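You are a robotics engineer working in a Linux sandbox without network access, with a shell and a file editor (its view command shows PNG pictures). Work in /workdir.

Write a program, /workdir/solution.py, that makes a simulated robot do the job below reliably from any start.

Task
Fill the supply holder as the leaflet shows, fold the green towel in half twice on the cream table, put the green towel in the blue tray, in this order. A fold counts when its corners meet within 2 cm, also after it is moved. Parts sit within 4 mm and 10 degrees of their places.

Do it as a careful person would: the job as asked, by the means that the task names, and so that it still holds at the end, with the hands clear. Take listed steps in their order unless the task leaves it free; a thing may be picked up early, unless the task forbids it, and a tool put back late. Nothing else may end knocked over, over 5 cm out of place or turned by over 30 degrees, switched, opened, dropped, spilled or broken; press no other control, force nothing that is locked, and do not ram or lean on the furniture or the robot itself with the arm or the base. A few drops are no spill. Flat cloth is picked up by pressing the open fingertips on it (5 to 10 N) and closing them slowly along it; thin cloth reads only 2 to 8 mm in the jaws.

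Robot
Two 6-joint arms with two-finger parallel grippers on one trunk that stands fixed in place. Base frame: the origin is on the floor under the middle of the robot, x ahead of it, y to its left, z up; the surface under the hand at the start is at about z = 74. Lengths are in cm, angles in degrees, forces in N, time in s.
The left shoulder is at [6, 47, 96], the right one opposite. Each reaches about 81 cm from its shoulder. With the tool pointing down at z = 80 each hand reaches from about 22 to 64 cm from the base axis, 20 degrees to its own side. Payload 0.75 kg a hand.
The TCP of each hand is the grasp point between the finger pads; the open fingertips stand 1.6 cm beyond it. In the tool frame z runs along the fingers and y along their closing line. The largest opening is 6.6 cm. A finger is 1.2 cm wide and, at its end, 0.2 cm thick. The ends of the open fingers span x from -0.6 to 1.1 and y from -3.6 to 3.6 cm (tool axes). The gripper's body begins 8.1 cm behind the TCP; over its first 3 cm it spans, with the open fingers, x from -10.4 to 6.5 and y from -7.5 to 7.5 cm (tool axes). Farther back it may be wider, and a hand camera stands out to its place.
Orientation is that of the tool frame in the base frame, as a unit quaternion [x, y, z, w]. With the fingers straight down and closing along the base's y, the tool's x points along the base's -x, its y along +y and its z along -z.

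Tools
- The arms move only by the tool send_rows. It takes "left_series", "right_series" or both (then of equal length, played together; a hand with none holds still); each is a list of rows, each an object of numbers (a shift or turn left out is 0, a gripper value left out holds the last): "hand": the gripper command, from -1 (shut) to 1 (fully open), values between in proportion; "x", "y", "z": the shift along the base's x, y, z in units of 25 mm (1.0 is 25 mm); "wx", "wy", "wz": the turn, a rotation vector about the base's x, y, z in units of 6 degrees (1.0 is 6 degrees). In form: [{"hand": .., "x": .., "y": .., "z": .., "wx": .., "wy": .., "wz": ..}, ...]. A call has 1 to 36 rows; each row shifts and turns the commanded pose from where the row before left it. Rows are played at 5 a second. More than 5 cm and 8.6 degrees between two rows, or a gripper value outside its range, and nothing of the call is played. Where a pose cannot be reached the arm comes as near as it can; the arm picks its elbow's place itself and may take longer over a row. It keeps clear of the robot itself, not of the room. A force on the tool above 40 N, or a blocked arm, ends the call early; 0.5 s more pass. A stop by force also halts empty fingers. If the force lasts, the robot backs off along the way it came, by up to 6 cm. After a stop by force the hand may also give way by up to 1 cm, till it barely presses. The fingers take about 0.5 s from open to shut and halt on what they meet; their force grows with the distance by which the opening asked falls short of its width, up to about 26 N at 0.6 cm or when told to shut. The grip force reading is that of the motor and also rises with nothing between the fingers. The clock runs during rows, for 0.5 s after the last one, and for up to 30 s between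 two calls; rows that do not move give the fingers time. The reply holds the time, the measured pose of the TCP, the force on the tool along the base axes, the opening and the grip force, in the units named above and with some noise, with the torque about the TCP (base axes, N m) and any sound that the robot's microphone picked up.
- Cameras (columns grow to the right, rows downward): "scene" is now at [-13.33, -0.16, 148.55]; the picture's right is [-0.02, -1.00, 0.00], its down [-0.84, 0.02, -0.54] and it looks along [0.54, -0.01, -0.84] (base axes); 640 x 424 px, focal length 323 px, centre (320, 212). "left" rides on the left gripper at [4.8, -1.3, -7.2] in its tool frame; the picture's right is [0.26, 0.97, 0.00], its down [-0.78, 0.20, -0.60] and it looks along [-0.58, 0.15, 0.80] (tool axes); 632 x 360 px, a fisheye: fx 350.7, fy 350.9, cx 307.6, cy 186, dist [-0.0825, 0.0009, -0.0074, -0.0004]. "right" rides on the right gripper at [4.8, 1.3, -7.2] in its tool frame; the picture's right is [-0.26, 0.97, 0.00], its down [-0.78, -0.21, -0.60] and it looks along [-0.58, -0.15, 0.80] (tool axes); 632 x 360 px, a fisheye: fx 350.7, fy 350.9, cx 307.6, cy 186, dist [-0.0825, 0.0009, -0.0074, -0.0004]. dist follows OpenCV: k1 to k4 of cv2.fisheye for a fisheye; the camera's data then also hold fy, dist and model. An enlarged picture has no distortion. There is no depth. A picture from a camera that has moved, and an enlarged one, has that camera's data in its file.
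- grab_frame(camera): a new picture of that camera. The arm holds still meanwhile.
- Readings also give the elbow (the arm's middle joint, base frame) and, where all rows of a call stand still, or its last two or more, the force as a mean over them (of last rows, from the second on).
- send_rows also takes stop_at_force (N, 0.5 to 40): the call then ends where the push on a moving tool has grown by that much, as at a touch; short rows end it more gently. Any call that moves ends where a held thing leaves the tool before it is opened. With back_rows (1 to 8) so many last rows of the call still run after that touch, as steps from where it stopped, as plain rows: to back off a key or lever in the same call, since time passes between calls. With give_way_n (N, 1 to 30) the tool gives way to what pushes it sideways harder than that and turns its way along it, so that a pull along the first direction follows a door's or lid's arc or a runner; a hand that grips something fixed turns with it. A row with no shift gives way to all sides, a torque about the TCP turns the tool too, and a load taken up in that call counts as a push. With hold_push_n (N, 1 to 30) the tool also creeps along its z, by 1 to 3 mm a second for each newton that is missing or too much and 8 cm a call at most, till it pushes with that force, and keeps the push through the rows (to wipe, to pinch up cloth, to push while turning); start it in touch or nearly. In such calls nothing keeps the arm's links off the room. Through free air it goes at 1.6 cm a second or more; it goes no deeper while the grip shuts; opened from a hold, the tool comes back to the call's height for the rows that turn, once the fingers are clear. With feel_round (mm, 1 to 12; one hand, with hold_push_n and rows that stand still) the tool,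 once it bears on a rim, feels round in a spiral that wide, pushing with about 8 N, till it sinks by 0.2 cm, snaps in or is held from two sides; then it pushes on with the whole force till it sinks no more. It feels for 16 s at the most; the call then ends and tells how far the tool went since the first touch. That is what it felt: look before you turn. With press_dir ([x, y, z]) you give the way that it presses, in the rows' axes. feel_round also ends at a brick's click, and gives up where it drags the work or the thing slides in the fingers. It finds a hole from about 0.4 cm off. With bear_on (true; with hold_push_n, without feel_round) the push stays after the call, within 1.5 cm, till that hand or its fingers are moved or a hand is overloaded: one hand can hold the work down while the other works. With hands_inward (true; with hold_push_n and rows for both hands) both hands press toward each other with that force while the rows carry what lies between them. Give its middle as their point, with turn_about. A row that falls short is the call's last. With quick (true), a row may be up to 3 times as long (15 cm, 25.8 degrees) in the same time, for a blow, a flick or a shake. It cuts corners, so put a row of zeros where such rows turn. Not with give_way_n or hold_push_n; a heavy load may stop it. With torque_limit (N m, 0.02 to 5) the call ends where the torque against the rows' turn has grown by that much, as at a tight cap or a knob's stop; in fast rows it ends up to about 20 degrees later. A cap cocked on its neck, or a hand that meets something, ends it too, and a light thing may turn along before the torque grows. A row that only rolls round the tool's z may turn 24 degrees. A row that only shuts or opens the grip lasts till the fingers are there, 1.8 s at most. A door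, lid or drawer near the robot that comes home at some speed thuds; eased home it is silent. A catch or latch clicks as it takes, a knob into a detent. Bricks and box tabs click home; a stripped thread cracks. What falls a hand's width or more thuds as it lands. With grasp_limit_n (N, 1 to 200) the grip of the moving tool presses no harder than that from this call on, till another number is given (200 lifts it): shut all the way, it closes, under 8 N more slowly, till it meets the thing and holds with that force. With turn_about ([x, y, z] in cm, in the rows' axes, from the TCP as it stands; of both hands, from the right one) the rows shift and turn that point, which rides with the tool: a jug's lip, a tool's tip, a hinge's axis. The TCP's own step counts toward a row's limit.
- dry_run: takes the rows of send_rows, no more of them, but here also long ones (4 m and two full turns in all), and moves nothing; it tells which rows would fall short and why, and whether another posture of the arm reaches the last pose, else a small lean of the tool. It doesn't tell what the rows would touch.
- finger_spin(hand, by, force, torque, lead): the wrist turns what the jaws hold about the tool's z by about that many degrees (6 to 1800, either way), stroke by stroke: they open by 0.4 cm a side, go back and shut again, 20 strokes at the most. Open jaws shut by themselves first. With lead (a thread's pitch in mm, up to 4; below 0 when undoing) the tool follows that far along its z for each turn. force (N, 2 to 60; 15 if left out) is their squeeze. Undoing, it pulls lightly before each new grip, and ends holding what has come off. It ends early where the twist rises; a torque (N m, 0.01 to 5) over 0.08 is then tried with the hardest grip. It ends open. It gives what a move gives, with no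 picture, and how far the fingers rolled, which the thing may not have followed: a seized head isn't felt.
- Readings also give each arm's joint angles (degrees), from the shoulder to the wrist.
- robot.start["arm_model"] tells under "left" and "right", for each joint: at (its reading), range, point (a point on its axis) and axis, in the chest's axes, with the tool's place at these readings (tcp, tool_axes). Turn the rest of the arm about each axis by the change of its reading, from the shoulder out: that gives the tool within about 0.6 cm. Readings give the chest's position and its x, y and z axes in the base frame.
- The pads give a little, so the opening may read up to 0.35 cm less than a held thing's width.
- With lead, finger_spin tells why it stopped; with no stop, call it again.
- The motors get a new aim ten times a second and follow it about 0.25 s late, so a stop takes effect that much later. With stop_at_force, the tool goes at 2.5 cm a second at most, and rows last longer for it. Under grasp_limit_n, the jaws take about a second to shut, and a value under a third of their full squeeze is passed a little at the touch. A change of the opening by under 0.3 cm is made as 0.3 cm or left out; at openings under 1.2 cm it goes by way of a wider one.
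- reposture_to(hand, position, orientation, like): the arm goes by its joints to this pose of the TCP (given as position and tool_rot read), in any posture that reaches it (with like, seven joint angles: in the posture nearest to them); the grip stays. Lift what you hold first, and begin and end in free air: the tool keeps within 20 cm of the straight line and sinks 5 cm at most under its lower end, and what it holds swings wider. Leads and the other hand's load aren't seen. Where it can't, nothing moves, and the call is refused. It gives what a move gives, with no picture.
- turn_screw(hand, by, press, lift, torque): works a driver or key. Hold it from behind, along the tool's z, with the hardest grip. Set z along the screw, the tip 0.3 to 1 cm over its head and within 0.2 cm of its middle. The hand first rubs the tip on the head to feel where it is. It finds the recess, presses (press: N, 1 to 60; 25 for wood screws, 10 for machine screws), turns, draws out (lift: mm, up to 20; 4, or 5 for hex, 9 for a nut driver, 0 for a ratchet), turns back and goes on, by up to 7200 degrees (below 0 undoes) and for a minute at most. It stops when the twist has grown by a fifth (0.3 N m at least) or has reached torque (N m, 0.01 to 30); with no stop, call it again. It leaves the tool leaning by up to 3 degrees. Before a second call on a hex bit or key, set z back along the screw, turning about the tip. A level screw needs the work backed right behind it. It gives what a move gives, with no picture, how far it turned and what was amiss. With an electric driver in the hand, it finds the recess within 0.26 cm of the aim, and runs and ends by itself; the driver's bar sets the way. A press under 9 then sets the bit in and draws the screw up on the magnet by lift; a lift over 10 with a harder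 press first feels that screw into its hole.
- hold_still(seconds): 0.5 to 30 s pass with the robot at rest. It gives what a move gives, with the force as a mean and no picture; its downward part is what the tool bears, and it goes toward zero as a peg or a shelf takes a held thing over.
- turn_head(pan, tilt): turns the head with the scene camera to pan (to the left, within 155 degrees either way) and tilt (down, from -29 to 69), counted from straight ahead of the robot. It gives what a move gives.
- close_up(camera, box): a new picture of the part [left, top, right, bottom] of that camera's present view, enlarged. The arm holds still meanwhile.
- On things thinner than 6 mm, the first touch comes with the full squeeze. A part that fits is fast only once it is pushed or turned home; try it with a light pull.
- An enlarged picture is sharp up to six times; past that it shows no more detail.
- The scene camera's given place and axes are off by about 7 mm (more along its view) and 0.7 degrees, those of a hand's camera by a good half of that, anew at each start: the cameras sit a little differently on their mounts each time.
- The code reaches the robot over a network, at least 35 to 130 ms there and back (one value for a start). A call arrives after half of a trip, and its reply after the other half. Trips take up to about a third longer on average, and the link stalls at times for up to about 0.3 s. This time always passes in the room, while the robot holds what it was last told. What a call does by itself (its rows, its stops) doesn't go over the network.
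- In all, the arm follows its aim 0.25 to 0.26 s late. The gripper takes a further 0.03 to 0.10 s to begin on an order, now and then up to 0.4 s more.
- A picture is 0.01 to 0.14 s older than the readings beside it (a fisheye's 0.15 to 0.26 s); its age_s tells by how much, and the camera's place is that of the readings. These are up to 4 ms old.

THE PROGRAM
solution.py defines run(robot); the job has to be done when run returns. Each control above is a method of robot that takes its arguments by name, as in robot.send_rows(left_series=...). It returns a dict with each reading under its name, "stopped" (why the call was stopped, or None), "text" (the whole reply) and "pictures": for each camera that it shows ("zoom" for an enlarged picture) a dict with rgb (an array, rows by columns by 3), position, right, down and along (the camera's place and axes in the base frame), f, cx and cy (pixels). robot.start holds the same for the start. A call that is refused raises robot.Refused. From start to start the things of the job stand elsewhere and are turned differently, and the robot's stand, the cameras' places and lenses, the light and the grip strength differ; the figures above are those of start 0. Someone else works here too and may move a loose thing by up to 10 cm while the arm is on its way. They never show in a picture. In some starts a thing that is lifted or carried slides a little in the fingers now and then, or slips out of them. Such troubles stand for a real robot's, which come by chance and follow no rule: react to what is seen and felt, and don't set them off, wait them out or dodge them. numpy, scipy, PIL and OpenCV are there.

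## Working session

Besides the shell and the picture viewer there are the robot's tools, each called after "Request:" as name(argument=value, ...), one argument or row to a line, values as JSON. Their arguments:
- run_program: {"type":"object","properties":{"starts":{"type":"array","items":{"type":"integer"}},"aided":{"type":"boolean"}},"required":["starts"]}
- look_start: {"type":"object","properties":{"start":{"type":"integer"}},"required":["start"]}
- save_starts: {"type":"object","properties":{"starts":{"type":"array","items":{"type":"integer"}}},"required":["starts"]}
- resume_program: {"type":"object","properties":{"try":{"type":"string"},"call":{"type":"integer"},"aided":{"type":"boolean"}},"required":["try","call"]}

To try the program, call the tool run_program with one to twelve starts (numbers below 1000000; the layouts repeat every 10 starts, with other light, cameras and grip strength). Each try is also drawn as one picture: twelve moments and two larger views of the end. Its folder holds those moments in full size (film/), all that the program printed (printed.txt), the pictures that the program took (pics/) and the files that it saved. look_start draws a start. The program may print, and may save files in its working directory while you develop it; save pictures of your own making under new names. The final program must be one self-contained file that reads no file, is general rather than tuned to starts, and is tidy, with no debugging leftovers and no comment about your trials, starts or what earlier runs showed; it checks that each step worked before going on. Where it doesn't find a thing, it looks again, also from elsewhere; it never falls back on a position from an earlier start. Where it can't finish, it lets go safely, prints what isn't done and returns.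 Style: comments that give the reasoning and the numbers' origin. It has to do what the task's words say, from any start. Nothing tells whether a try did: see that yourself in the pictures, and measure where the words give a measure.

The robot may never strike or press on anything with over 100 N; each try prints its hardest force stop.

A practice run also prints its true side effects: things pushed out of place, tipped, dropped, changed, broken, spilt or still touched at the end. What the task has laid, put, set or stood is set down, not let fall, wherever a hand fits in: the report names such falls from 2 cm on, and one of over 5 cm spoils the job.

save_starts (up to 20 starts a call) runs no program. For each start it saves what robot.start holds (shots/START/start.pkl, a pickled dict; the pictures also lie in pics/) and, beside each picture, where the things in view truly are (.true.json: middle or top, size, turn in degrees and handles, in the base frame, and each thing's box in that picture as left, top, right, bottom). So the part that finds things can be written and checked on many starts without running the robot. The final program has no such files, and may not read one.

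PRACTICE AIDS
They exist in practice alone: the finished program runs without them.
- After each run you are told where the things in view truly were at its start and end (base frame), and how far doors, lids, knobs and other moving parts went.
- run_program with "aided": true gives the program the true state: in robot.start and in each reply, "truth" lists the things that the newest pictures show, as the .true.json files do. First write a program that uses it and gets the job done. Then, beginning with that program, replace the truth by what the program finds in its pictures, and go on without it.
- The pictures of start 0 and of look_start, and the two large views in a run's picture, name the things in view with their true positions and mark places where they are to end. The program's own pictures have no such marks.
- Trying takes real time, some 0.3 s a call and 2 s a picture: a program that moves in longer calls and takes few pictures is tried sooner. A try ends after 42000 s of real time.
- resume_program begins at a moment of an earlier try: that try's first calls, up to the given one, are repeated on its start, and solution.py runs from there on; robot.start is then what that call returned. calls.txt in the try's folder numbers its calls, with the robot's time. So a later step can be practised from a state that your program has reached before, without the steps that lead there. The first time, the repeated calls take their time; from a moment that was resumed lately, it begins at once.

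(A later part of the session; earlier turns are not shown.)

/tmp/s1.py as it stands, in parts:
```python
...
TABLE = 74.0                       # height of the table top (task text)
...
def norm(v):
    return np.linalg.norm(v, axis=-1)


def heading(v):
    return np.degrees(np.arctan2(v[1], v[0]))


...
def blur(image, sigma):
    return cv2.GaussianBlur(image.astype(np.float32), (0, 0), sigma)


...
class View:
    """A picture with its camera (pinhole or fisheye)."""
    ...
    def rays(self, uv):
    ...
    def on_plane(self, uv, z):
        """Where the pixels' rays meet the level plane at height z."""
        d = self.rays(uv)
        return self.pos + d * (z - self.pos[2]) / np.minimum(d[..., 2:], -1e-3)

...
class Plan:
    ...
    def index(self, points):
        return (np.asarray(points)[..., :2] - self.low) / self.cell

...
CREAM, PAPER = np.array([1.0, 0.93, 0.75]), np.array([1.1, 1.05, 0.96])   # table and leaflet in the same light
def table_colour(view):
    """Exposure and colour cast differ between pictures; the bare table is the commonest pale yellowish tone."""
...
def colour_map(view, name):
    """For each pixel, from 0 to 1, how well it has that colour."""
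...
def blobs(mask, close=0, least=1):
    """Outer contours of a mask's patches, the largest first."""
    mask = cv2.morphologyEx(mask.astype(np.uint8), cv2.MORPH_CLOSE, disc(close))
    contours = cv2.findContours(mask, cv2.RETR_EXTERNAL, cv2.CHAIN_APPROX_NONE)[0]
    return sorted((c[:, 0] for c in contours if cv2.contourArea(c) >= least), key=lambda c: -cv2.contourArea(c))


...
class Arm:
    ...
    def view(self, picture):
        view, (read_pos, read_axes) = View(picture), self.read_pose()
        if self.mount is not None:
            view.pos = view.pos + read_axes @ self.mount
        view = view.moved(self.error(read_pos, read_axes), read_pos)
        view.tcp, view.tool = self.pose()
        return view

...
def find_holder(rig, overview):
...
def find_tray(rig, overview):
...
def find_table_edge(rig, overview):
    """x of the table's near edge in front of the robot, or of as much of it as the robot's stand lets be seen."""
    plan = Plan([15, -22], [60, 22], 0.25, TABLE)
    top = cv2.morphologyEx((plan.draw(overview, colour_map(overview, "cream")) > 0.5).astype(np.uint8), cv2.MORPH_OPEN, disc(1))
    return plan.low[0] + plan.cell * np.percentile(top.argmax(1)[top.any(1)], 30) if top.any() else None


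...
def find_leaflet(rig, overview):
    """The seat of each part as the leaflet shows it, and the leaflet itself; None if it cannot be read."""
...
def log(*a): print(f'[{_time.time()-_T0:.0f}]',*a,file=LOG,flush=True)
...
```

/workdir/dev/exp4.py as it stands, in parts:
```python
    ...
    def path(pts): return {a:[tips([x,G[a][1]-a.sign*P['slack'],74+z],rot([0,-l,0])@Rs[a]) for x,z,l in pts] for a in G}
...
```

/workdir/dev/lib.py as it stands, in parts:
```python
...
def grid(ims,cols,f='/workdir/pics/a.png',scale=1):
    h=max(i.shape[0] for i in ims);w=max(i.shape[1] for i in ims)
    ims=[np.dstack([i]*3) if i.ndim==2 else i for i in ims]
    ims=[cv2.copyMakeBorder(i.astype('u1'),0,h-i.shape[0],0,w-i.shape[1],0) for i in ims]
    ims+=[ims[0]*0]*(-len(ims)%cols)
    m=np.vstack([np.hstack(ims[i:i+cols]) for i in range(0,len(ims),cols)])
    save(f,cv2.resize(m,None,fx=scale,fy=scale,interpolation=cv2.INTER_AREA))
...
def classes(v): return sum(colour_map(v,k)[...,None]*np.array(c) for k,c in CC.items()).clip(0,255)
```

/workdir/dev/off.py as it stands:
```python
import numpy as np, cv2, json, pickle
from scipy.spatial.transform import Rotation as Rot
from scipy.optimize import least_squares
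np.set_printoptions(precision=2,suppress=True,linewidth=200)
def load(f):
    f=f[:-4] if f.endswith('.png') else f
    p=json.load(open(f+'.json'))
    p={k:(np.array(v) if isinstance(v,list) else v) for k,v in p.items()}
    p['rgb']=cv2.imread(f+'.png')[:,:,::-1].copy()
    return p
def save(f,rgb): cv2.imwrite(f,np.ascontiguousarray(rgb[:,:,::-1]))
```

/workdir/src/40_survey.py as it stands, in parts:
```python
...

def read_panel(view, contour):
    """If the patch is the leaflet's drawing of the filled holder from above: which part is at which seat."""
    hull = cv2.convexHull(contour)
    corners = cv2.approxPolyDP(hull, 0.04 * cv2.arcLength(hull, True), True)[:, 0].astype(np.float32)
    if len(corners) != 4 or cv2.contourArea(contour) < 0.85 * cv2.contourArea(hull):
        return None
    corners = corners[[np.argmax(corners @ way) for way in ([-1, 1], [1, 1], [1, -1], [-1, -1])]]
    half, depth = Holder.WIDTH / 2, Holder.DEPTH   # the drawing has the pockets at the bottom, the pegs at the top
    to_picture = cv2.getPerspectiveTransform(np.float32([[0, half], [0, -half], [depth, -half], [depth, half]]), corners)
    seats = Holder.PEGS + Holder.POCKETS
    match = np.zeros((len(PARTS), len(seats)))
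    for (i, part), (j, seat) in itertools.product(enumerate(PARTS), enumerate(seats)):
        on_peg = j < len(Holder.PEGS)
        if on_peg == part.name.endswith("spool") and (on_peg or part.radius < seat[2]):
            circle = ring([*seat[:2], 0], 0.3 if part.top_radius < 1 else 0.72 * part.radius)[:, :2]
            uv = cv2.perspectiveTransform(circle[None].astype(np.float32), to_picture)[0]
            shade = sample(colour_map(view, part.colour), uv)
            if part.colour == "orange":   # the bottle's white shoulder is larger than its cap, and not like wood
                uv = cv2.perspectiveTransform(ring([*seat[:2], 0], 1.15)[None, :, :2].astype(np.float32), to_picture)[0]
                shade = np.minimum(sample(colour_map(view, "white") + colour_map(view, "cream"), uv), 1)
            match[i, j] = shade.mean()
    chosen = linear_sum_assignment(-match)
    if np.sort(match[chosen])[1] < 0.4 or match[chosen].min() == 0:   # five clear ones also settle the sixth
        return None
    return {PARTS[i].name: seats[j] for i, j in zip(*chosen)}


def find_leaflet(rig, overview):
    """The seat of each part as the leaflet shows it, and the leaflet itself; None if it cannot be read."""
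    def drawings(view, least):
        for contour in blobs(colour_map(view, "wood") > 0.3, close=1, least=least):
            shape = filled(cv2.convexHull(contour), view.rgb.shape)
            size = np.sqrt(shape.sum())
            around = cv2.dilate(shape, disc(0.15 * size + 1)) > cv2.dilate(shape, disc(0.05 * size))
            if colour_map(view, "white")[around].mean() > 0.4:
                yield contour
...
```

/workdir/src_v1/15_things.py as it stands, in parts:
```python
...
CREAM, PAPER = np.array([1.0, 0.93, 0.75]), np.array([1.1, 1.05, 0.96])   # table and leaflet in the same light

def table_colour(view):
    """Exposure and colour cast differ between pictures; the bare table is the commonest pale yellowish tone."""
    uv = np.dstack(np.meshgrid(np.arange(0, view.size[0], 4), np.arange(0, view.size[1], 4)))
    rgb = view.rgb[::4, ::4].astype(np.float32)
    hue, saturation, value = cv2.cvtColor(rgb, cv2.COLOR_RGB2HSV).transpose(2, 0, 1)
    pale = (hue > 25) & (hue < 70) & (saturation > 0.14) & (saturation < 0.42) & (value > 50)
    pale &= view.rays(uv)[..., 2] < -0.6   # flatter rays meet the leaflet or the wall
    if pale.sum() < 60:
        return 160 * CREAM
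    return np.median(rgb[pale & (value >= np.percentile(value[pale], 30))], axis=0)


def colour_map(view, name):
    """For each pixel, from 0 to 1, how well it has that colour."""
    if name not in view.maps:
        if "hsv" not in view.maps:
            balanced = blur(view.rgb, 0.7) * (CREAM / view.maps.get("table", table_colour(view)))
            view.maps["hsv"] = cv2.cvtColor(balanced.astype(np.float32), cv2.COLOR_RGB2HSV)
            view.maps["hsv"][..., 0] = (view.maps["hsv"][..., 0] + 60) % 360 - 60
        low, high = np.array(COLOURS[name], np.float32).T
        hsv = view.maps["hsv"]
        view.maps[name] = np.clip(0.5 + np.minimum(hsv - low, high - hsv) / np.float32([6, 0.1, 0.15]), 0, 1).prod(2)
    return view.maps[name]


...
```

View /workdir/pics/a.png

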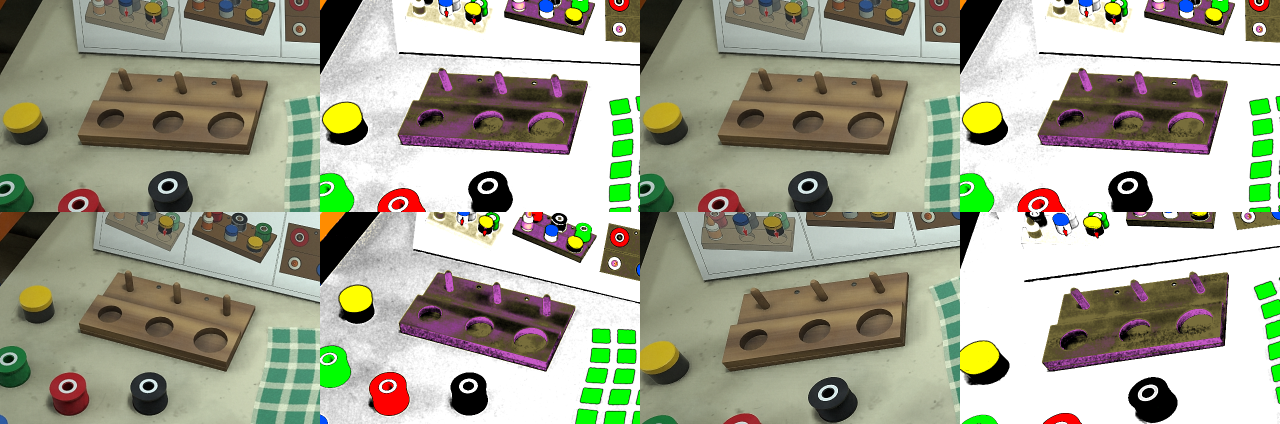

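```bash
cd /workdir && cat > dev/t_col.py <<'E'
exec(open('/workdir/dev/lib.py').read())
import re,os
seen={}
for d in sorted(glob.glob('runs/0[2-9]*_start*')):
    s=int(d.split('start')[1])
    if os.path.exists(d+'/pics/006_zoom.png') and os.path.exists(d+'/pics/007_zoom.png') and os.path.exists(d+'/pics/005_scene.png'): seen[s]=d
print(len(seen))
pickle.dump(seen,open('dev/seen.pkl','wb'))
for s,d in sorted(seen.items()):
    out=[]
    for n in ('006_zoom','007_zoom'):
        v=View(load(f'{d}/pics/{n}'))
        uv=np.dstack(np.meshgrid(np.arange(0,v.size[0],4),np.arange(0,v.size[1],4))); p=v.on_plane(uv,TABLE)
        ok=(p[...,0]>38)&(p[...,0]<62)&(np.abs(p[...,1])<55)
        rgb=blur(v.rgb,1.5)[::4,::4][ok]; c=np.log(rgb[:,[0,2]]+2)-np.log(rgb[:,1:2]+2)
        H,xe,ye=np.histogram2d(c[:,0],c[:,1],bins=(np.arange(-.3,.4,.01),np.arange(-.7,.2,.01)),weights=rgb[:,1]); H=blur(H,1.5)
        i,j=np.unravel_index(H.argmax(),H.shape); m=norm(c-[xe[i]+.005,ye[j]+.005])<0.04; t=np.median(rgb[m],0)
        hsv=cv2.cvtColor(t[None,None].astype('f4'),cv2.COLOR_RGB2HSV)[0,0]; e=table_colour(v)
        out.append(f"{t.round()} h{hsv[0]:.0f} s{hsv[1]:.2f} est/true {(e/t/(e/t)[1])[[0,2]]} {(e/t)[1]:.2f}")
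    print(s,' | '.join(out))
E
python3 dev/t_col.py > /tmp/col.txt; head -1 /tmp/col.txt; grep -E "^(30[0-9]|31[0-9]|11[0-7]) " /tmp/col.txt; python3 - <<'E'
import re
h=[];s=[]
for l in open('/tmp/col.txt'):
    for a,b in re.findall(r'h(\d+) s([\d.]+)',l): h.append(int(a)); s.append(float(b))
import numpy as np
print(np.percentile(h,[0,2,10,50,90,98,100]),np.percentile(s,[0,2,10,50,90,98,100]))
E
```

```text
66
110 [157. 153. 124.] h53 s0.21 est/true [1.01 1.  ] 1.01 | [153. 149. 121.] h53 s0.21 est/true [1.   0.99] 0.97
111 [154. 140. 102.] h43 s0.34 est/true [1. 1.] 0.99 | [140. 127.  91.] h43 s0.35 est/true [0.98 1.01] 1.05
112 [171. 163. 130.] h47 s0.24 est/true [1. 1.] 1.00 | [137. 130. 101.] h47 s0.26 est/true [0.99 1.01] 1.10
113 [160. 154. 121.] h51 s0.24 est/true [1.01 1.  ] 0.99 | [140. 134. 103.] h50 s0.26 est/true [0.99 1.02] 1.11
114 [159. 157. 129.] h57 s0.19 est/true [1. 1.] 0.99 | [137. 136. 107.] h58 s0.22 est/true [0.99 1.02] 1.09
115 [155. 139. 107.] h40 s0.31 est/true [0.98 1.02] 1.10 | [168. 152. 118.] h41 s0.30 est/true [1.   1.01] 1.02
116 [167. 154. 121.] h43 s0.28 est/true [0.98 1.02] 1.07 | [201. 185. 149.] h42 s0.26 est/true [0.99 1.01] 0.96
117 [168. 154. 121.] h41 s0.28 est/true [1.   1.01] 1.03 | [154. 142. 111.] h43 s0.28 est/true [0.99 1.02] 1.09
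300 [155. 147. 114.] h49 s0.26 est/true [0.99 1.01] 1.03 | [166. 158. 123.] h48 s0.26 est/true [1. 1.] 1.00
301 [154. 150. 127.] h51 s0.18 est/true [1. 1.] 1.06 | [164. 159. 135.] h51 s0.17 est/true [1.   0.99] 0.99
302 [154. 139. 103.] h43 s0.33 est/true [0.98 1.01] 1.07 | [170. 154. 115.] h43 s0.33 est/true [1.   1.01] 1.01
303 [152. 145. 114.] h49 s0.25 est/true [1.   1.01] 1.05 | [160. 153. 120.] h49 s0.25 est/true [1. 1.] 1.00
304 [160. 151. 118.] h47 s0.26 est/true [1.   1.01] 1.02 | [172. 161. 127.] h46 s0.26 est/true [1. 1.] 1.00
305 [129. 123. 102.] h47 s0.21 est/true [0.99 1.01] 1.11 | [142. 136. 113.] h48 s0.21 est/true [1. 1.] 1.01
306 [179. 168. 135.] h46 s0.25 est/true [1.   1.02] 1.05 | [183. 173. 140.] h46 s0.24 est/true [1. 1.] 1.01
307 [167. 161. 129.] h52 s0.23 est/true [1.   1.01] 1.07 | [169. 164. 131.] h51 s0.23 est/true [1. 1.] 1.03
308 [157. 162. 137.] h73 s0.15 est/true [1.09 0.97] 0.83 | [161. 167. 141.] h72 s0.15 est/true [1.11 0.93] 0.77
309 [140. 129.  96.] h44 s0.31 est/true [0.98 1.01] 1.08 | [146. 135. 101.] h45 s0.31 est/true [0.99 1.  ] 1.03
310 [145. 137. 109.] h47 s0.25 est/true [1.   1.01] 1.03 | [152. 142. 112.] h45 s0.26 est/true [1.   1.01] 1.00
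311 [156. 147. 115.] h47 s0.26 est/true [1. 1.] 1.09 | [174. 164. 130.] h47 s0.25 est/true [1. 1.] 1.00
313 [193. 175. 136.] h41 s0.30 est/true [1.   1.01] 0.97 | [198. 179. 140.] h40 s0.29 est/true [0.99 1.  ] 1.01
314 [180. 162. 117.] h43 s0.35 est/true [0.98 1.02] 1.09 | [180. 161. 117.] h42 s0.35 est/true [0.99 1.01] 1.06
315 [129. 115.  82.] h42 s0.37 est/true [0.97 1.02] 1.13 | [131. 117.  83.] h42 s0.37 est/true [0.98 1.01] 1.07
317 [203. 186. 146.] h42 s0.28 est/true [1. 1.] 1.08 | [215. 195. 154.] h41 s0.28 est/true [1. 1.] 1.01
318 [172. 163. 132.] h46 s0.23 est/true [1.   1.01] 1.11 | [197. 185. 151.] h45 s0.23 est/true [1. 1.] 1.01
319 [143. 135. 104.] h48 s0.27 est/true [1. 1.] 1.03 | [151. 143. 111.] h48 s0.27 est/true [1.   1.01] 1.00
[38.   39.   40.   46.   55.   65.38 73.  ] [0.14 0.15 0.19 0.26 0.34 0.37 0.38]
```

```bash
cd /workdir && cat > dev/t_col2.py <<'E'
exec(open('/workdir/dev/lib.py').read())
seen=pickle.load(open('dev/seen.pkl','rb'))
ims=[]
for s in (300,301,302,303,304,305,306,307,308,309,314,315):
    ims+=[load(f'{seen[s]}/pics/000_{c}')['rgb'] for c in ('left','right')]
grid(ims,6,scale=0.33)
E
python3 dev/t_col2.py
```

```text
(no output)
```

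View /workdir/pics/a.png

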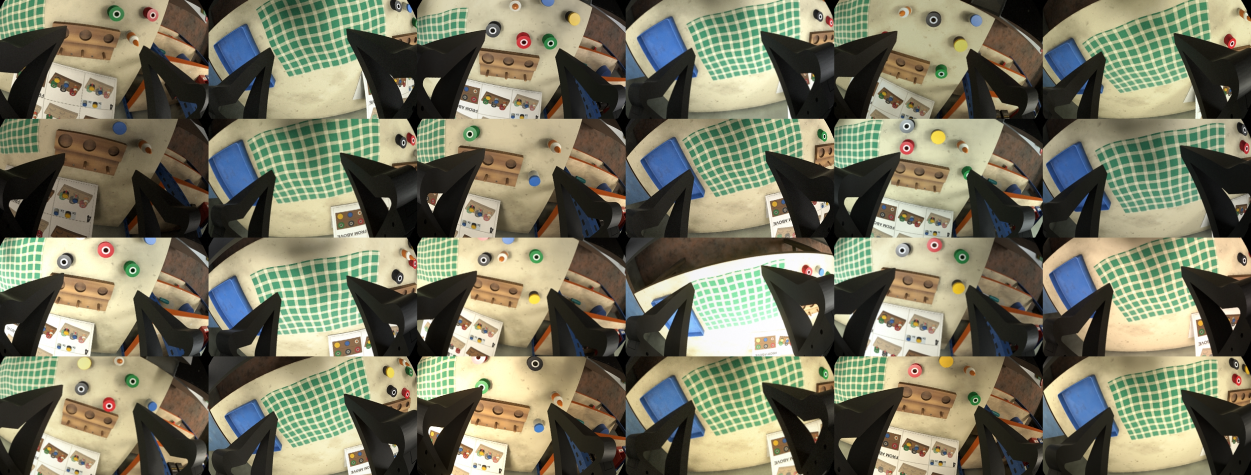

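```bash
cd /workdir && python3 - <<'E'
import re
s=open('src/15_things.py').read()
a=s.index('def table_colour'); b=s.index('def colour_map')
new='''def table_colour(view):
    """Exposure and colour cast differ between pictures; the bare table is the commonest bright, pale, yellowish tint."""
    uv = np.dstack(np.meshgrid(np.arange(0, view.size[0], 4), np.arange(0, view.size[1], 4)))
    rgb = blur(view.rgb, 1.5)[::4, ::4] + 1
    hue, saturation, value = cv2.cvtColor(rgb, cv2.COLOR_RGB2HSV).transpose(2, 0, 1)
    pale = (hue > 25) & (hue < 100) & (saturation > 0.09) & (saturation < 0.46) & (value > 40)
    rgb = rgb[pale & (view.rays(uv)[..., 2] < -0.6)]   # flatter rays meet the leaflet or the wall
    if len(rgb) < 60:
        return 160 * CREAM
    tints = np.log(rgb[:, ::2] / rgb[:, 1:2])
    alike = norm(tints[::len(tints) // 200 + 1, None] - tints) < 0.07
    rgb = rgb[alike[np.argmax(alike @ rgb[:, 1] ** 2)]]
    return np.median(rgb[rgb[:, 1] >= np.percentile(rgb[:, 1], 30)], axis=0)


'''
open('/tmp/old_tc.py','w').write(s[a:b].replace('def table_colour','def old_colour'))
open('src/15_things.py','w').write(s[:a]+new+s[b:])
E
cat > dev/t_col3.py <<'E'
exec(open('/workdir/dev/lib.py').read()); exec(open('/tmp/old_tc.py').read())
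bad=[];n=0
seen=pickle.load(open('dev/seen.pkl','rb'))
fs=[f for d in glob.glob('runs/032_*')+glob.glob('runs/059_*') for f in sorted(glob.glob(d+'/pics/*.png'))]+[f for d in seen.values() for f in sorted(glob.glob(d+'/pics/*.png'))[3:10]]
t0=time.time()
for f in fs:
    v=View(load(f)); a,b=table_colour(v),old_colour(v); r=a/b; n+=1
    if np.abs(np.log(r/r[1])).max()>0.04 or abs(np.log(r[1]))>0.12: print(f,a.round(),b.round()); bad.append(v.rgb)
print(n,len(bad),time.time()-t0)
grid(bad[:36],6,scale=0.33)
E
python3 dev/t_col3.py
```

```text
runs/032_start102/pics/009_zoom.png [168. 150. 113.] [173. 156. 122.]
runs/032_start102/pics/096_left.png [222. 200. 152.] [219. 200. 159.]
runs/032_start115/pics/009_zoom.png [164. 148. 114.] [170. 155. 128.]
runs/032_start115/pics/079_left.png [170. 158. 128.] [143. 132. 104.]
runs/032_start107/pics/000_right.png [196. 202. 170.] [188. 186. 154.]
runs/032_start107/pics/077_left.png [102.  77.  57.] [79. 61. 47.]
runs/032_start104/pics/000_left.png [228. 229. 202.] [192. 169. 131.]
runs/032_start104/pics/009_zoom.png [215. 202. 176.] [200. 183. 153.]
runs/032_start104/pics/015_left.png [206. 211. 184.] [163. 159. 135.]
runs/032_start104/pics/019_left.png [181. 181. 159.] [148. 123.  93.]
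runs/032_start104/pics/023_left.png [172. 172. 151.] [149. 148. 122.]
runs/032_start104/pics/032_left.png [156. 157. 139.] [140. 123.  97.]
runs/032_start104/pics/046_left.png [133. 133. 113.] [127. 108.  85.]
runs/032_start104/pics/060_left.png [183. 181. 157.] [141. 120.  91.]
runs/032_start104/pics/073_left.png [188. 186. 160.] [139. 117.  91.]
runs/032_start104/pics/080_left.png [161. 162. 144.] [123. 110.  89.]
runs/032_start104/pics/088_left.png [207. 207. 180.] [129. 111.  87.]
runs/032_start104/pics/104_left.png [206. 206. 180.] [123. 109.  88.]
runs/032_start104/pics/110_left.png [179. 179. 157.] [147. 142. 120.]
runs/032_start104/pics/117_left.png [145. 146. 129.] [124. 102.  79.]
runs/032_start104/pics/124_left.png [144. 145. 129.] [120.  99.  77.]
runs/032_start104/pics/130_left.png [190. 190. 166.] [157. 157. 134.]
runs/032_start104/pics/137_left.png [172. 173. 153.] [98. 82. 66.]
runs/032_start104/pics/146_left.png [183. 183. 163.] [95. 80. 65.]
runs/032_start104/pics/159_left.png [159. 159. 142.] [108.  93.  75.]
runs/032_start104/pics/167_left.png [157. 158. 141.] [102.  85.  69.]
runs/059_start202/pics/000_scene.png [206. 205. 178.] [187. 169. 138.]
runs/059_start202/pics/005_scene.png [207. 207. 181.] [175. 164. 140.]
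runs/059_start202/pics/006_zoom.png [158. 158. 137.] [139. 138. 117.]
runs/059_start202/pics/013_scene.png [202. 202. 177.] [171. 162. 139.]
runs/059_start202/pics/019_scene.png [199. 198. 173.] [168. 163. 140.]
runs/059_start202/pics/025_scene.png [200. 197. 172.] [186. 170. 140.]
runs/059_start202/pics/030_scene.png [202. 201. 175.] [173. 163. 139.]
runs/059_start202/pics/103_left.png [132. 101.  75.] [115.  89.  69.]
runs/059_start202/pics/204_zoom.png [157. 158. 137.] [138. 138. 116.]
runs/059_start202/pics/208_right.png [204. 210. 179.] [229. 221. 188.]
runs/059_start202/pics/211_right.png [201. 203. 172.] [219. 210. 178.]
runs/059_start202/pics/213_right.png [193. 196. 166.] [212. 203. 172.]
runs/059_start202/pics/222_right.png [164. 166. 139.] [154. 146. 121.]
runs/059_start202/pics/226_left.png [180. 179. 148.] [194. 184. 152.]
runs/059_start202/pics/246_zoom.png [163. 163. 142.] [140. 139. 117.]
runs/059_start202/pics/251_zoom.png [166. 166. 144.] [147. 147. 126.]
runs/059_start202/pics/265_zoom.png [163. 162. 141.] [141. 140. 119.]
runs/059_start202/pics/266_zoom.png [158. 158. 139.] [136. 136. 116.]
runs/059_start202/pics/267_zoom.png [163. 162. 141.] [141. 140. 119.]
runs/059_start202/pics/279_zoom.png [163. 163. 142.] [142. 141. 119.]
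runs/059_start202/pics/280_zoom.png [158. 159. 139.] [136. 136. 116.]
runs/059_start202/pics/293_zoom.png [163. 162. 141.] [141. 140. 119.]
runs/059_start202/pics/294_zoom.png [157. 158. 138.] [138. 138. 118.]
runs/059_start202/pics/295_zoom.png [163. 162. 141.] [141. 140. 119.]
runs/059_start202/pics/307_zoom.png [163. 163. 142.] [142. 141. 120.]
runs/059_start202/pics/308_zoom.png [157. 158. 138.] [138. 138. 118.]
runs/059_start202/pics/321_zoom.png [163. 162. 141.] [141. 140. 119.]
runs/059_start202/pics/322_zoom.png [157. 158. 139.] [137. 136. 116.]
runs/059_start202/pics/323_zoom.png [163. 162. 141.] [141. 140. 119.]
runs/059_start202/pics/335_zoom.png [163. 163. 142.] [141. 141. 119.]
runs/059_start202/pics/336_zoom.png [158. 159. 139.] [138. 137. 117.]
runs/059_start202/pics/354_zoom.png [162. 161. 141.] [142. 141. 119.]
runs/059_start202/pics/356_zoom.png [162. 161. 141.] [141. 140. 119.]
runs/059_start201/pics/000_left.png [220. 221. 192.] [200. 191. 160.]
runs/059_start201/pics/026_left.png [191. 190. 162.] [172. 164. 138.]
runs/059_start201/pics/051_left.png [173. 171. 147.] [154. 138. 102.]
runs/059_start201/pics/064_left.png [174. 173. 148.] [152. 133.  96.]
runs/059_start201/pics/092_left.png [178. 187. 159.] [134. 114.  85.]
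runs/059_start201/pics/106_left.png [191. 193. 165.] [136. 116.  88.]
runs/059_start201/pics/119_left.png [178. 177. 152.] [156. 137. 106.]
runs/059_start201/pics/127_left.png [178. 177. 152.] [150. 126.  94.]
runs/059_start201/pics/141_left.png [180. 181. 157.] [127. 111.  88.]
runs/059_start201/pics/149_left.png [173. 174. 152.] [128. 114.  92.]
runs/059_start201/pics/162_left.png [192. 192. 167.] [142. 119.  94.]
runs/059_start201/pics/170_left.png [172. 171. 149.] [128. 105.  83.]
runs/059_start201/pics/202_left.png [172. 182. 154.] [177. 177. 149.]
runs/059_start203/pics/000_right.png [215. 225. 187.] [212. 211. 174.]
runs/059_start203/pics/000_scene.png [253. 244. 203.] [242. 221. 178.]
runs/059_start203/pics/009_zoom.png [251. 238. 216.] [229. 209. 167.]
runs/059_start203/pics/078_left.png [209. 187. 145.] [149. 140. 121.]
runs/059_start203/pics/186_right.png [216. 229. 188.] [239. 239. 199.]
runs/059_start203/pics/189_right.png [191. 205. 167.] [202. 198. 163.]
runs/059_start203/pics/191_right.png [191. 204. 165.] [210. 206. 170.]
runs/059_start203/pics/195_right.png [185. 196. 160.] [175. 172. 139.]
runs/059_start203/pics/200_right.png [171. 182. 147.] [145. 142. 113.]
runs/059_start203/pics/207_right.png [196. 202. 165.] [220. 216. 175.]
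runs/059_start200/pics/000_scene.png [235. 201. 146.] [167. 150. 115.]
runs/059_start200/pics/005_scene.png [235. 212. 159.] [139. 128. 112.]
runs/059_start200/pics/079_left.png [180. 167. 127.] [102.  98.  81.]
runs/038_start102/pics/017_right.png [149. 150. 120.] [148. 141. 113.]
runs/047_start103/pics/017_right.png [204. 214. 178.] [199. 199. 166.]
runs/047_start104/pics/013_left.png [213. 218. 190.] [171. 166. 140.]
runs/047_start104/pics/017_right.png [193. 194. 162.] [184. 177. 149.]
runs/047_start106/pics/017_right.png [162. 166. 128.] [147. 140. 106.]
runs/038_start107/pics/017_right.png [168. 176. 144.] [166. 165. 136.]
runs/025_start113/pics/008_zoom.png [192. 189. 171.] [165. 159. 124.]
runs/032_start115/pics/009_zoom.png [164. 148. 114.] [170. 155. 128.]
runs/025_start116/pics/007_zoom.png [230. 221. 202.] [191. 177. 143.]
runs/059_start200/pics/005_scene.png [235. 212. 159.] [139. 128. 112.]
runs/059_start202/pics/005_scene.png [207. 207. 181.] [175. 164. 140.]
runs/059_start202/pics/006_zoom.png [158. 158. 137.] [139. 138. 117.]
runs/059_start202/pics/013_scene.png [202. 202. 177.] [171. 162. 139.]
runs/059_start203/pics/009_zoom.png [251. 238. 216.] [229. 209. 167.]
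runs/062_start204/pics/009_zoom.png [171. 159. 117.] [178. 167. 128.]
runs/062_start207/pics/005_scene.png [243. 237. 201.] [231. 221. 177.]
runs/062_start208/pics/005_scene.png [255. 254. 202.] [141. 129. 114.]
runs/062_start208/pics/009_zoom.png [253. 236. 201.] [240. 215. 165.]
runs/064_start214/pics/009_zoom.png [184. 164. 124.] [192. 172. 137.]
runs/064_start216/pics/005_scene.png [186. 165. 124.] [154. 136.  99.]
runs/063_start218/pics/009_zoom.png [187. 173. 152.] [175. 161. 132.]
runs/067_start223/pics/009_zoom.png [215. 204. 187.] [180. 165. 133.]
runs/073_start230/pics/009_zoom.png [203. 184. 159.] [189. 168. 134.]
runs/068_start231/pics/009_zoom.png [159. 144. 110.] [170. 155. 125.]
runs/073_start233/pics/009_zoom.png [177. 165. 144.] [163. 149. 118.]
runs/073_start238/pics/009_zoom.png [208. 201. 176.] [191. 180. 143.]
runs/078_start303/pics/009_zoom.png [193. 190. 171.] [168. 159. 124.]
runs/078_start306/pics/009_zoom.png [211. 202. 174.] [194. 182. 147.]
runs/078_start311/pics/009_zoom.png [192. 186. 169.] [163. 154. 121.]
runs/077_start313/pics/009_zoom.png [220. 206. 183.] [206. 188. 156.]
runs/078_start314/pics/005_scene.png [230. 212. 159.] [178. 160. 118.]
runs/075_start315/pics/005_scene.png [192. 174. 130.] [161. 144. 106.]
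runs/078_start308/pics/005_scene.png [196. 204. 175.] [167. 159. 130.]
runs/078_start308/pics/006_zoom.png [176. 182. 157.] [142. 135. 111.]
runs/078_start308/pics/007_zoom.png [165. 170. 145.] [138. 128. 101.]
runs/078_start308/pics/011_scene.png [193. 201. 173.] [165. 158. 126.]
runs/078_start308/pics/012_zoom.png [176. 182. 157.] [139. 132. 108.]
runs/078_start308/pics/013_zoom.png [167. 173. 147.] [139. 129. 101.]
runs/078_start308/pics/017_scene.png [196. 205. 177.] [124. 118.  94.]
872 124 47.20424127578735
```

View /workdir/pics/a.png

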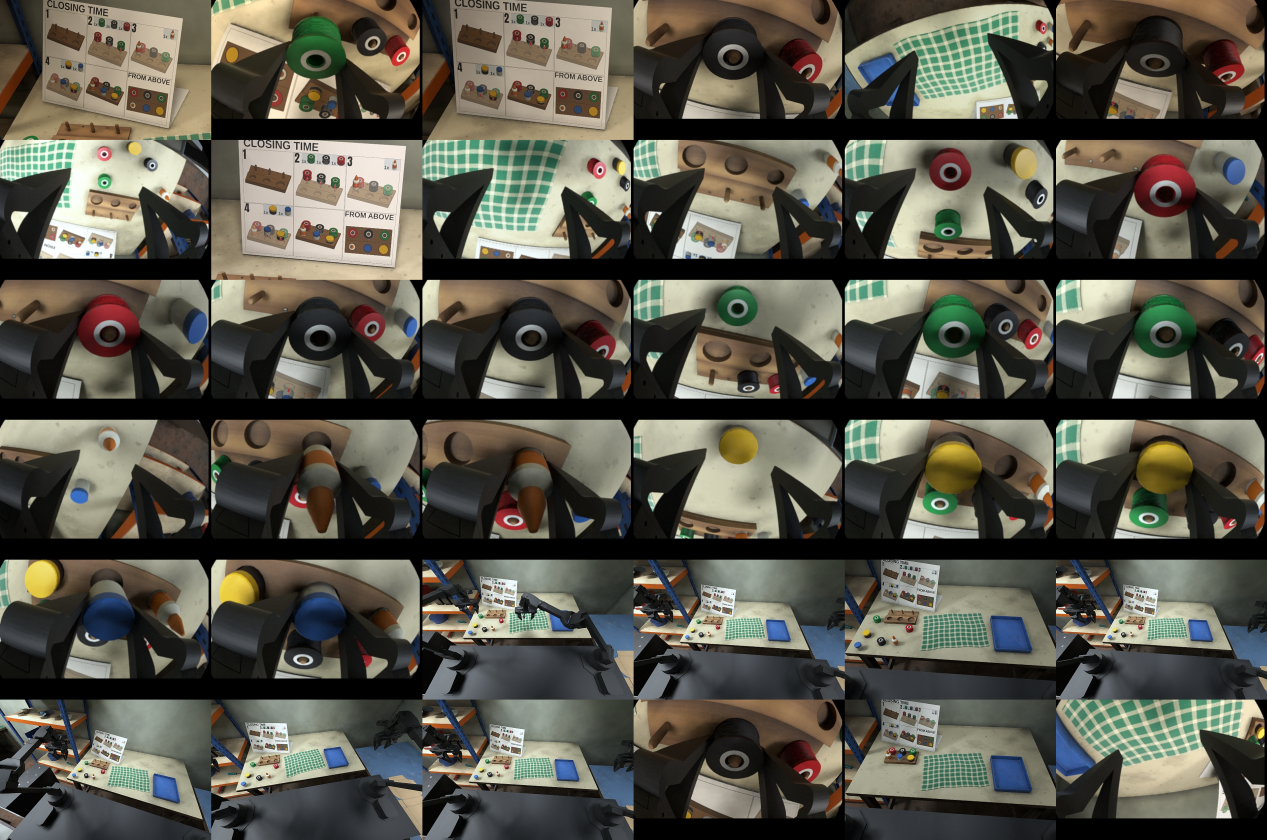

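```bash
cd /workdir && cat > dev/t_surv2.py <<'E'
exec(open('/workdir/dev/lib.py').read())
import os
seen=pickle.load(open('dev/seen.pkl','rb'))
class R:
    def zoom(self,p,margin=0): return self.z
ref={}
for s,d in sorted(seen.items()):
    if s<200 or s%2!=int(sys.argv[1]): continue
    try:
        r=R(); o=View(load(d+'/pics/006_zoom')); r.z=View(load(d+'/pics/007_zoom'))
        h=find_holder(r,o)
        if not os.path.exists(d+'/pics/009_zoom.png'): print(s,'only holder',h and h.pos); continue
        r.z=View(load(d+'/pics/008_zoom')); t=find_tray(r,o); r.z=View(load(d+'/pics/009_zoom')); l=find_leaflet(r,o)
        print(s%10,s,h and h.pos.round(1),t and t.pos.round(1),l and ([round(v[1]) for v in l[0].values()],l[1].pos.round()[:2].tolist(),round(l[1].half)),find_table_edge(r,o))
    except Exception as e: print(s,'EXC',repr(e))
E
(python3 dev/t_surv2.py 0 > /tmp/s0.txt &  python3 dev/t_surv2.py 1 > /tmp/s1.txt; wait); cat /tmp/s0.txt /tmp/s1.txt | sort
```

```text
0 200 [50.1 36.5 73.4] [ 46.4 -33.1  73.2] ([7, 0, -7, 7, -7, 0], [67.0, 33.0], 22) 25.75
0 210 [49.  35.8 72. ] [ 44.9 -33.8  72.6] None 24.25
0 230 [49.3 35.6 73.8] [ 44.8 -34.   74.4] ([7, 0, -7, 7, -7, 0], [67.0, 32.0], 22) 25.25
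0 300 [50.2 36.5 73.1] [ 45.9 -33.1  72.7] ([7, 0, -7, 7, -7, 0], [67.0, 32.0], 22) 25.5
0 310 [49.2 36.  73.8] [ 45.3 -33.7  74.1] ([7, 0, -7, 7, -7, 0], [66.0, 32.0], 22) 25.25
1 201 [48.7 36.6 72.5] [ 45.  -33.1  72.3] ([7, 0, -7, 7, -7, 0], [98.0, 67.0], 35) 24.25
1 231 [49.9 36.5 73.8] [ 45.6 -33.2  73. ] ([7, 0, -7, 7, -7, 0], [68.0, 34.0], 22) 25.25
1 301 [49.3 35.2 74. ] [ 44.7 -34.4  74.5] ([7, 0, -7, 7, -7, 0], [67.0, 33.0], 22) 25.0
1 311 [49.4 35.3 72.1] [ 45.1 -34.2  72.1] ([7, 0, -7, 7, -7, 0], [96.0, 63.0], 32) 24.5
2 202 [55.3 36.8 74.1] [ 52.1 -32.8  74.2] None 31.75
2 212 [55.7 36.7 73.5] [ 51.9 -32.9  73.4] ([7, 0, -7, 7, -7, 0], [73.0, 37.0], 22) 31.5
2 222 [54.3 35.8 72.4] [ 50.7 -33.8  72.6] ([7, 0, -7, 7, -7, 0], [70.0, 35.0], 21) 29.75
2 232 [53.7 37.6 74.4] [ 50.4 -32.1  74.4] ([7, 0, -7, 7, -7, 0], [72.0, 38.0], 22) 30.25
2 302 [53.2 37.1 72.7] [ 49.8 -32.5  73. ] ([7, 0, -7, 7, -7, 0], [66.0, 40.0], 20) 29.0
3 203 [49.5 36.4 74.2] [ 45.2 -33.2  74. ] ([7, 0, -7, 7, -7, 0], [68.0, 22.0], 22) 25.25
3 223 [48.2 36.4 73.1] [ 43.7 -33.2  72.7] ([7, 0, -7, 7, -7, 0], [65.0, 22.0], 21) 23.5
3 233 [49.3 36.5 72.8] [ 45.5 -33.2  72.9] ([7, 0, -7, 7, -7, 0], [66.0, 22.0], 21) 25.0
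3 303 [49.1 36.  73.4] [ 44.8 -33.5  73.3] ([7, 0, -7, 7, -7, 0], [66.0, 21.0], 21) 24.75
3 313 [49.3 36.  73.6] [ 45.6 -33.7  73.9] ([7, 0, -7, 7, -7, 0], [67.0, 22.0], 21) 25.25
308 only holder [48.47 36.44 73.03]
4 204 [48.6 36.8 73.3] [ 44.5 -32.8  72.6] ([7, 0, -7, 7, -7, 0], [68.0, 22.0], 21) 24.0
4 214 [49.5 36.8 71.7] [ 45.8 -32.8  72.3] ([7, 0, -7, 7, -7, 0], [67.0, 22.0], 21) 24.75
4 244 [50.7 37.1 73.1] [ 46.6 -32.5  72.2] ([7, 0, -7, 7, -7, 0], [70.0, 23.0], 21) 26.0
4 304 [51.3 34.5 72.8] [ 46.8 -35.   73.5] ([7, 0, -7, 7, -7, 0], [70.0, 20.0], 21) 26.75
4 314 [50.4 34.6 73.3] [ 45.1 -34.9  73.6] ([7, 0, -7, 7, -7, 0], [70.0, 20.0], 21) 25.25
5 205 [50.  36.5 74.8] [ 46.3 -33.1  74.3] ([7, 0, -7, 7, -7, 0], [74.0, 38.0], 22) 26.25
5 215 [50.4 36.3 72.6] [ 45.6 -33.2  72.2] ([7, 0, -7, 7, -7, 0], [72.0, 36.0], 22) 25.0
5 235 [49.8 36.7 72.9] [ 45.6 -32.9  73. ] ([7, 0, -7, 7, -7, 0], [71.0, 37.0], 22) 25.25
5 305 [50.3 35.8 71.9] [ 46.  -33.7  72.7] ([7, 0, -7, 7, -7, 0], [71.0, 36.0], 21) 25.25
5 315 [49.7 36.9 74.6] [ 45.6 -32.7  74. ] ([7, 0, -7, 7, -7, 0], [73.0, 38.0], 22) 25.75
6 206 [43.8 36.5 74.7] [ 40.1 -33.1  74.8] None 22.0
6 216 [44.  35.9 72.7] [ 40.5 -33.7  72.8] ([7, 0, -7, 7, -7, 0], [62.0, 23.0], 21) 21.75
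6 246 [45.1 36.1 74.5] [ 41.4 -33.5  74.7] ([7, 0, -7, 7, -7, 0], [65.0, 23.0], 22) 23.5
6 306 [43.8 36.  73.1] [ 39.9 -33.6  73.6] ([7, 0, -7, 7, -7, 0], [62.0, 23.0], 21) 21.25
7 207 [59.4 37.7 73.4] [ 56.  -32.   72.2] ([7, 0, -7, 7, -7, 0], [78.0, 24.0], 22) 35.0
7 217 [58.8 35.8 72.5] [ 55.2 -33.8  73.3] ([7, 0, -7, 7, -7, 0], [77.0, 22.0], 21) 34.5
7 237 [60.9 37.2 72.6] [ 56.6 -32.4  72. ] ([7, 0, -7, 7, -7, 0], [105.0, -6.0], 32) 35.5
7 307 [59.4 36.  74.1] [ 55.5 -33.6  74.6] ([7, 0, -7, 7, -7, 0], [79.0, 22.0], 22) 35.5
7 317 [61.  37.4 74. ] [ 56.9 -32.2  72.9] ([7, 0, -7, 7, -7, 0], [81.0, 24.0], 22) 36.25
8 208 [49.8 34.8 73.7] [ 45.3 -34.7  74.1] ([7, 0, -7, 7, -7, 0], [66.0, 30.0], 22) 25.5
8 218 [48.5 37.1 73.2] [ 44.8 -32.6  73.2] ([7, 0, -7, 7, -7, 0], [95.0, 67.0], 34) 24.25
8 238 [49.7 35.3 73. ] [ 45.7 -34.3  73.4] ([7, 0, -7, 7, -7, 0], [65.0, 31.0], 21) 25.25
8 318 [48.5 37.1 72.3] [ 45.3 -32.6  72.2] ([7, 0, -7, 7, -7, 0], [93.0, 66.0], 34) 24.0
9 209 [50.1 35.8 72.9] [ 45.9 -33.7  73.8] ([7, 0, -7, 7, -7, 0], [105.0, 58.0], 36) 25.5
9 219 [48.8 36.8 74.5] [ 45.  -32.9  73.1] ([7, 0, -7, 7, -7, 0], [71.0, 28.0], 22) 24.75
9 249 [51.4 34.7 74. ] [ 46.3 -34.9  73.9] ([7, 0, -7, 7, -7, 0], [74.0, 25.0], 22) 26.5
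9 309 [51.6 34.6 72.6] [ 46.4 -35.   73.1] ([7, 0, -7, 7, -7, 0], [72.0, 24.0], 21) 26.25
9 319 [48.8 36.4 73.3] [ 45.5 -33.2  73.6] ([7, 0, -7, 7, -7, 0], [70.0, 27.0], 21) 24.75
```

```bash
cd /workdir && cat > dev/t_leaf.py <<'E'
exec(open('/workdir/dev/lib.py').read())
seen=pickle.load(open('dev/seen.pkl','rb'))
ims=[]
for s in (210,202,206,201,311,237,218,209):
    view=View(load(seen[s]+'/pics/009_zoom'))
    pixels = view.rgb.reshape(-1, 3)
    view.maps["table"] = np.median(pixels[pixels.min(1) > np.median(pixels.min(1))], axis=0) * CREAM / PAPER
    ims+=[view.rgb,classes(view)]
grid(ims,4,scale=0.5)
E
python3 dev/t_leaf.py
```

```text
(no output)
```

View /workdir/pics/a.png

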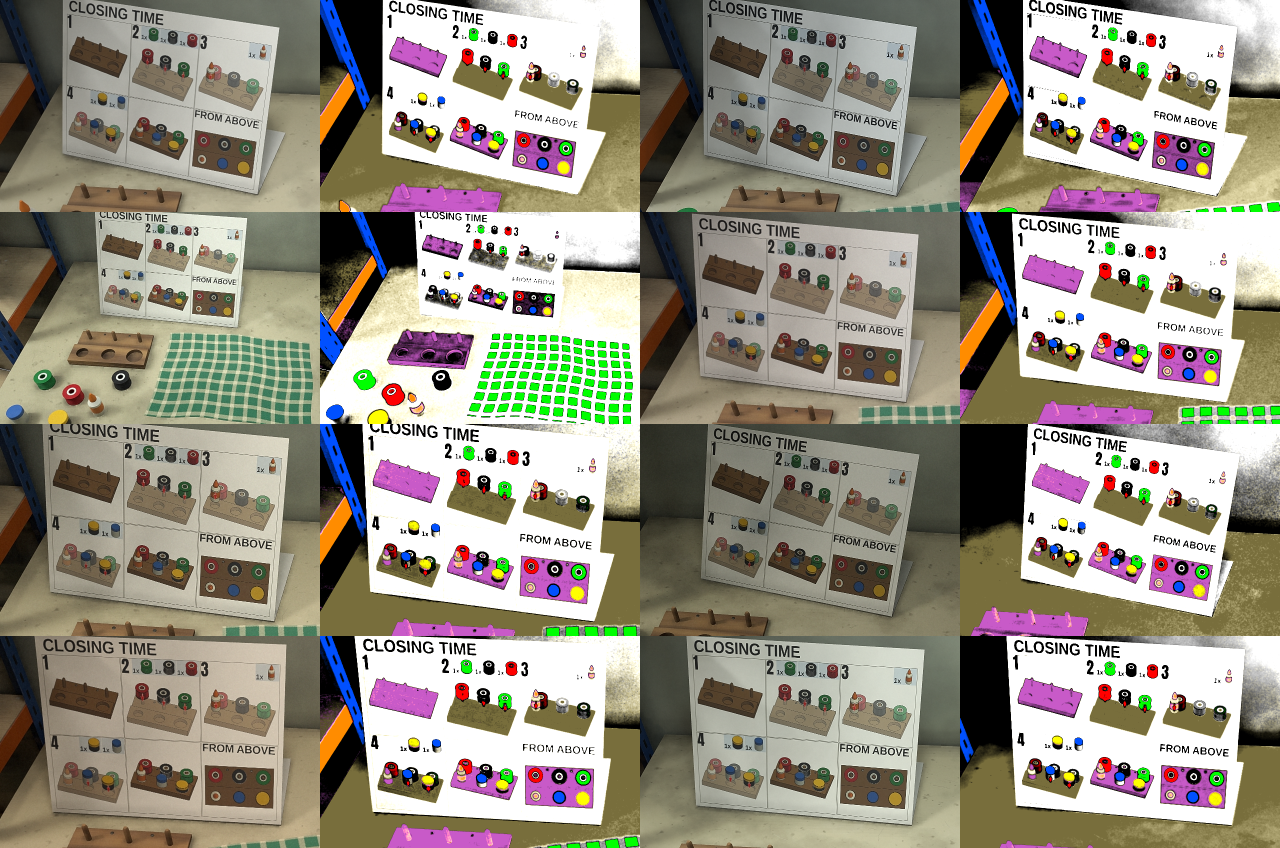

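```bash
cd /workdir && cat > dev/t_leaf.py <<'E'
src=open('/workdir/src/40_survey.py').read()
exec(open('/workdir/dev/lib.py').read())
a=src.index('def read_panel'); b=src.index('def find_leaflet')
exec(src[a:b].replace("    chosen = linear","    global M,C; M=match; C=corners\n    chosen = linear").replace("    if len(corners) != 4","    if V: print('   ',len(corners),cv2.contourArea(contour)/cv2.contourArea(hull),contour.mean(0))\n    if len(corners) != 4"))
seen=pickle.load(open('dev/seen.pkl','rb'))
for s,d in sorted(seen.items()):
    if s<200 or s==308: continue
    view=View(load(seen[s]+'/pics/009_zoom')); V=s in (210,202,206)
    pixels = view.rgb.reshape(-1, 3)
    view.maps["table"] = np.median(pixels[pixels.min(1) > np.median(pixels.min(1))], axis=0) * CREAM / PAPER
    M=None
    for contour in blobs(colour_map(view, "wood") > 0.3, close=1, least=1000):
        r=read_panel(view,contour)
        if r:
            g=view.on_plane(C,TABLE+2.3)
            print(s,M[linear_sum_assignment(-M)],g[0][:2],g[1][:2],round(norm(g[0]-g[1]),1),round(heading(g[0]-g[1])))
        elif V and M is not None: print(s,'fail',M[linear_sum_assignment(-M)]); M=None
E
python3 dev/t_leaf.py
```

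```text
200 [1.   1.   1.   0.99 0.98 1.  ] [67.38 24.64] [65.05 12.81] 12.1 79
201 [0.99 1.   0.95 0.89 0.99 1.  ] [66.22 25.74] [65.27 14.12] 11.7 85
    4 0.8625316334813542 [279.4 402.7]
202 fail [0. 0. 0. 0. 0. 0.]
    4 0.8027728613569322 [451.72 305.87]
    4 0.9229957805907173 [195.65 112.47]
202 fail [0.   0.31 0.   0.   0.   0.  ]
    5 0.5792387543252595 [319.2  284.72]
    3 0.9413860103626943 [ 15.24 387.03]
203 [1.   1.   1.   1.   0.97 1.  ] [69.27 14.17] [69.01  1.95] 12.2 89
204 [1.   1.   0.96 1.   1.   1.  ] [69.23 14.36] [68.63  2.35] 12.0 87
205 [1.   1.   0.98 0.87 1.   1.  ] [75.4  29.92] [74.42 17.81] 12.1 85
    4 0.9383025972772038 [225.3  274.62]
206 fail [0.   0.03 0.   0.   0.   0.  ]
    4 0.9202699325168708 [244.82  68.18]
206 fail [0.   0.08 0.   0.   0.   0.  ]
207 [1.   1.   0.97 0.95 1.   1.  ] [78.5  15.67] [76.26  3.96] 11.9 79
208 [1. 1. 1. 1. 1. 1.] [67.78 22.52] [67.79 10.44] 12.1 90
209 [1.   1.   1.   0.91 0.98 1.  ] [72.82 18.15] [72.45  6.22] 11.9 88
    4 0.8894886987052886 [241.97 400.83]
210 fail [0.   0.02 0.   0.   0.   0.  ]
    4 0.8066896798000238 [454.34 303.46]
    4 0.9249113125739062 [195.47 112.55]
210 fail [0.   0.16 0.   0.   0.   0.  ]
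    5 0.5806489536797554 [319.48 282.7 ]
212 [1.   1.   1.   0.98 1.   1.  ] [73.39 28.38] [70.77 16.69] 12.0 77
214 [1.   1.   1.   0.96 1.   1.  ] [68.96 14.21] [68.65  2.47] 11.7 88
215 [1.   1.   1.   0.99 1.   1.  ] [72.94 28.47] [71.81 16.6 ] 11.9 85
216 [1. 1. 1. 1. 1. 1.] [62.98 14.98] [62.46  2.99] 12.0 88
217 [1. 1. 1. 1. 1. 1.] [77.4  13.87] [75.34  2.11] 11.9 80
218 [1.   1.   0.99 0.99 0.99 1.  ] [65.91 24.78] [66.04 12.84] 11.9 91
219 [1.   1.   1.   0.93 1.   1.  ] [72.72 19.28] [71.89  7.18] 12.1 86
222 [1.  1.  1.  0.9 1.  1. ] [70.45 27.  ] [68.03 15.57] 11.7 78
223 [1.   1.   1.   0.97 1.   1.  ] [66.13 13.7 ] [65.95  1.87] 11.8 89
230 [0.99 1.   1.   0.91 0.98 1.  ] [67.01 23.63] [64.79 11.87] 12.0 79
231 [1.   1.   1.   0.92 0.99 1.  ] [68.75 25.83] [67.49 13.95] 11.9 84
232 [1.   1.   0.95 0.97 0.95 1.  ] [72.29 29.75] [69.82 17.92] 12.1 78
233 [1.   1.   1.   1.   0.87 1.  ] [67.53 14.13] [67.47  2.16] 12.0 90
235 [0.97 0.98 0.94 0.85 1.   1.  ] [72.54 28.99] [71.65 17.32] 11.7 86
237 [1.   1.   1.   0.96 0.94 1.  ] [79.09 14.93] [76.82  3.26] 11.9 79
238 [1.   1.   0.93 1.   1.   1.  ] [67.04 22.95] [67.26 11.02] 11.9 91
244 [1.   1.   0.97 0.96 0.92 1.  ] [71.31 14.61] [70.53  2.67] 12.0 86
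246 [1. 1. 1. 1. 1. 1.] [66.26 15.48] [65.66  3.24] 12.3 87
249 [1.   1.   0.91 0.94 0.97 1.  ] [75.01 16.79] [74.13  4.82] 12.0 86
300 [1.   1.   0.99 0.96 0.99 1.  ] [67.05 24.35] [64.49 12.69] 11.9 78
301 [1.   1.   1.   0.85 1.   1.  ] [68.67 24.81] [67.73 12.82] 12.0 86
302 [1.   1.   1.   0.95 0.99 1.  ] [69.79 28.57] [67.32 16.93] 11.9 78
303 [1.   1.   1.   1.   0.99 1.  ] [67.66 13.6 ] [67.47  1.55] 12.0 89
304 [1.   1.   1.   0.91 1.   1.  ] [71.56 11.89] [71.21  0.01] 11.9 88
305 [1.   1.   1.   0.91 0.93 1.  ] [72.15 28.03] [71.28 16.29] 11.8 86
306 [1.   0.99 0.97 1.   1.   1.  ] [63.52 15.03] [62.92  3.07] 12.0 87
307 [0.98 0.99 0.96 0.85 1.   1.  ] [80.35 14.19] [78.31  2.32] 12.0 80
309 [1.   1.   0.98 0.99 0.97 1.  ] [73.52 16.45] [72.89  4.55] 11.9 87
310 [1.   1.   0.96 0.86 0.99 1.  ] [66.81 24.03] [64.64 12.36] 11.9 79
311 [1.   1.   1.   0.91 0.99 1.  ] [66.42 24.26] [65.51 12.54] 11.8 86
313 [1.   1.   1.   0.96 1.   1.  ] [68.67 13.7 ] [68.77  1.69] 12.0 90
314 [1.   1.   0.99 1.   0.98 1.  ] [71.32 11.88] [70.71 -0.15] 12.0 87
315 [1.   1.   1.   0.97 0.97 1.  ] [74.38 29.95] [73.45 17.81] 12.2 86
317 [1.   1.   0.99 0.99 1.   1.  ] [80.9  15.41] [78.35  3.61] 12.1 78
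318 [1.   1.   1.   0.99 1.   1.  ] [64.98 24.56] [65.23 12.8 ] 11.8 91
319 [1.   1.   1.   1.   0.99 1.  ] [71.86 19.14] [71.36  7.1 ] 12.1 88
```

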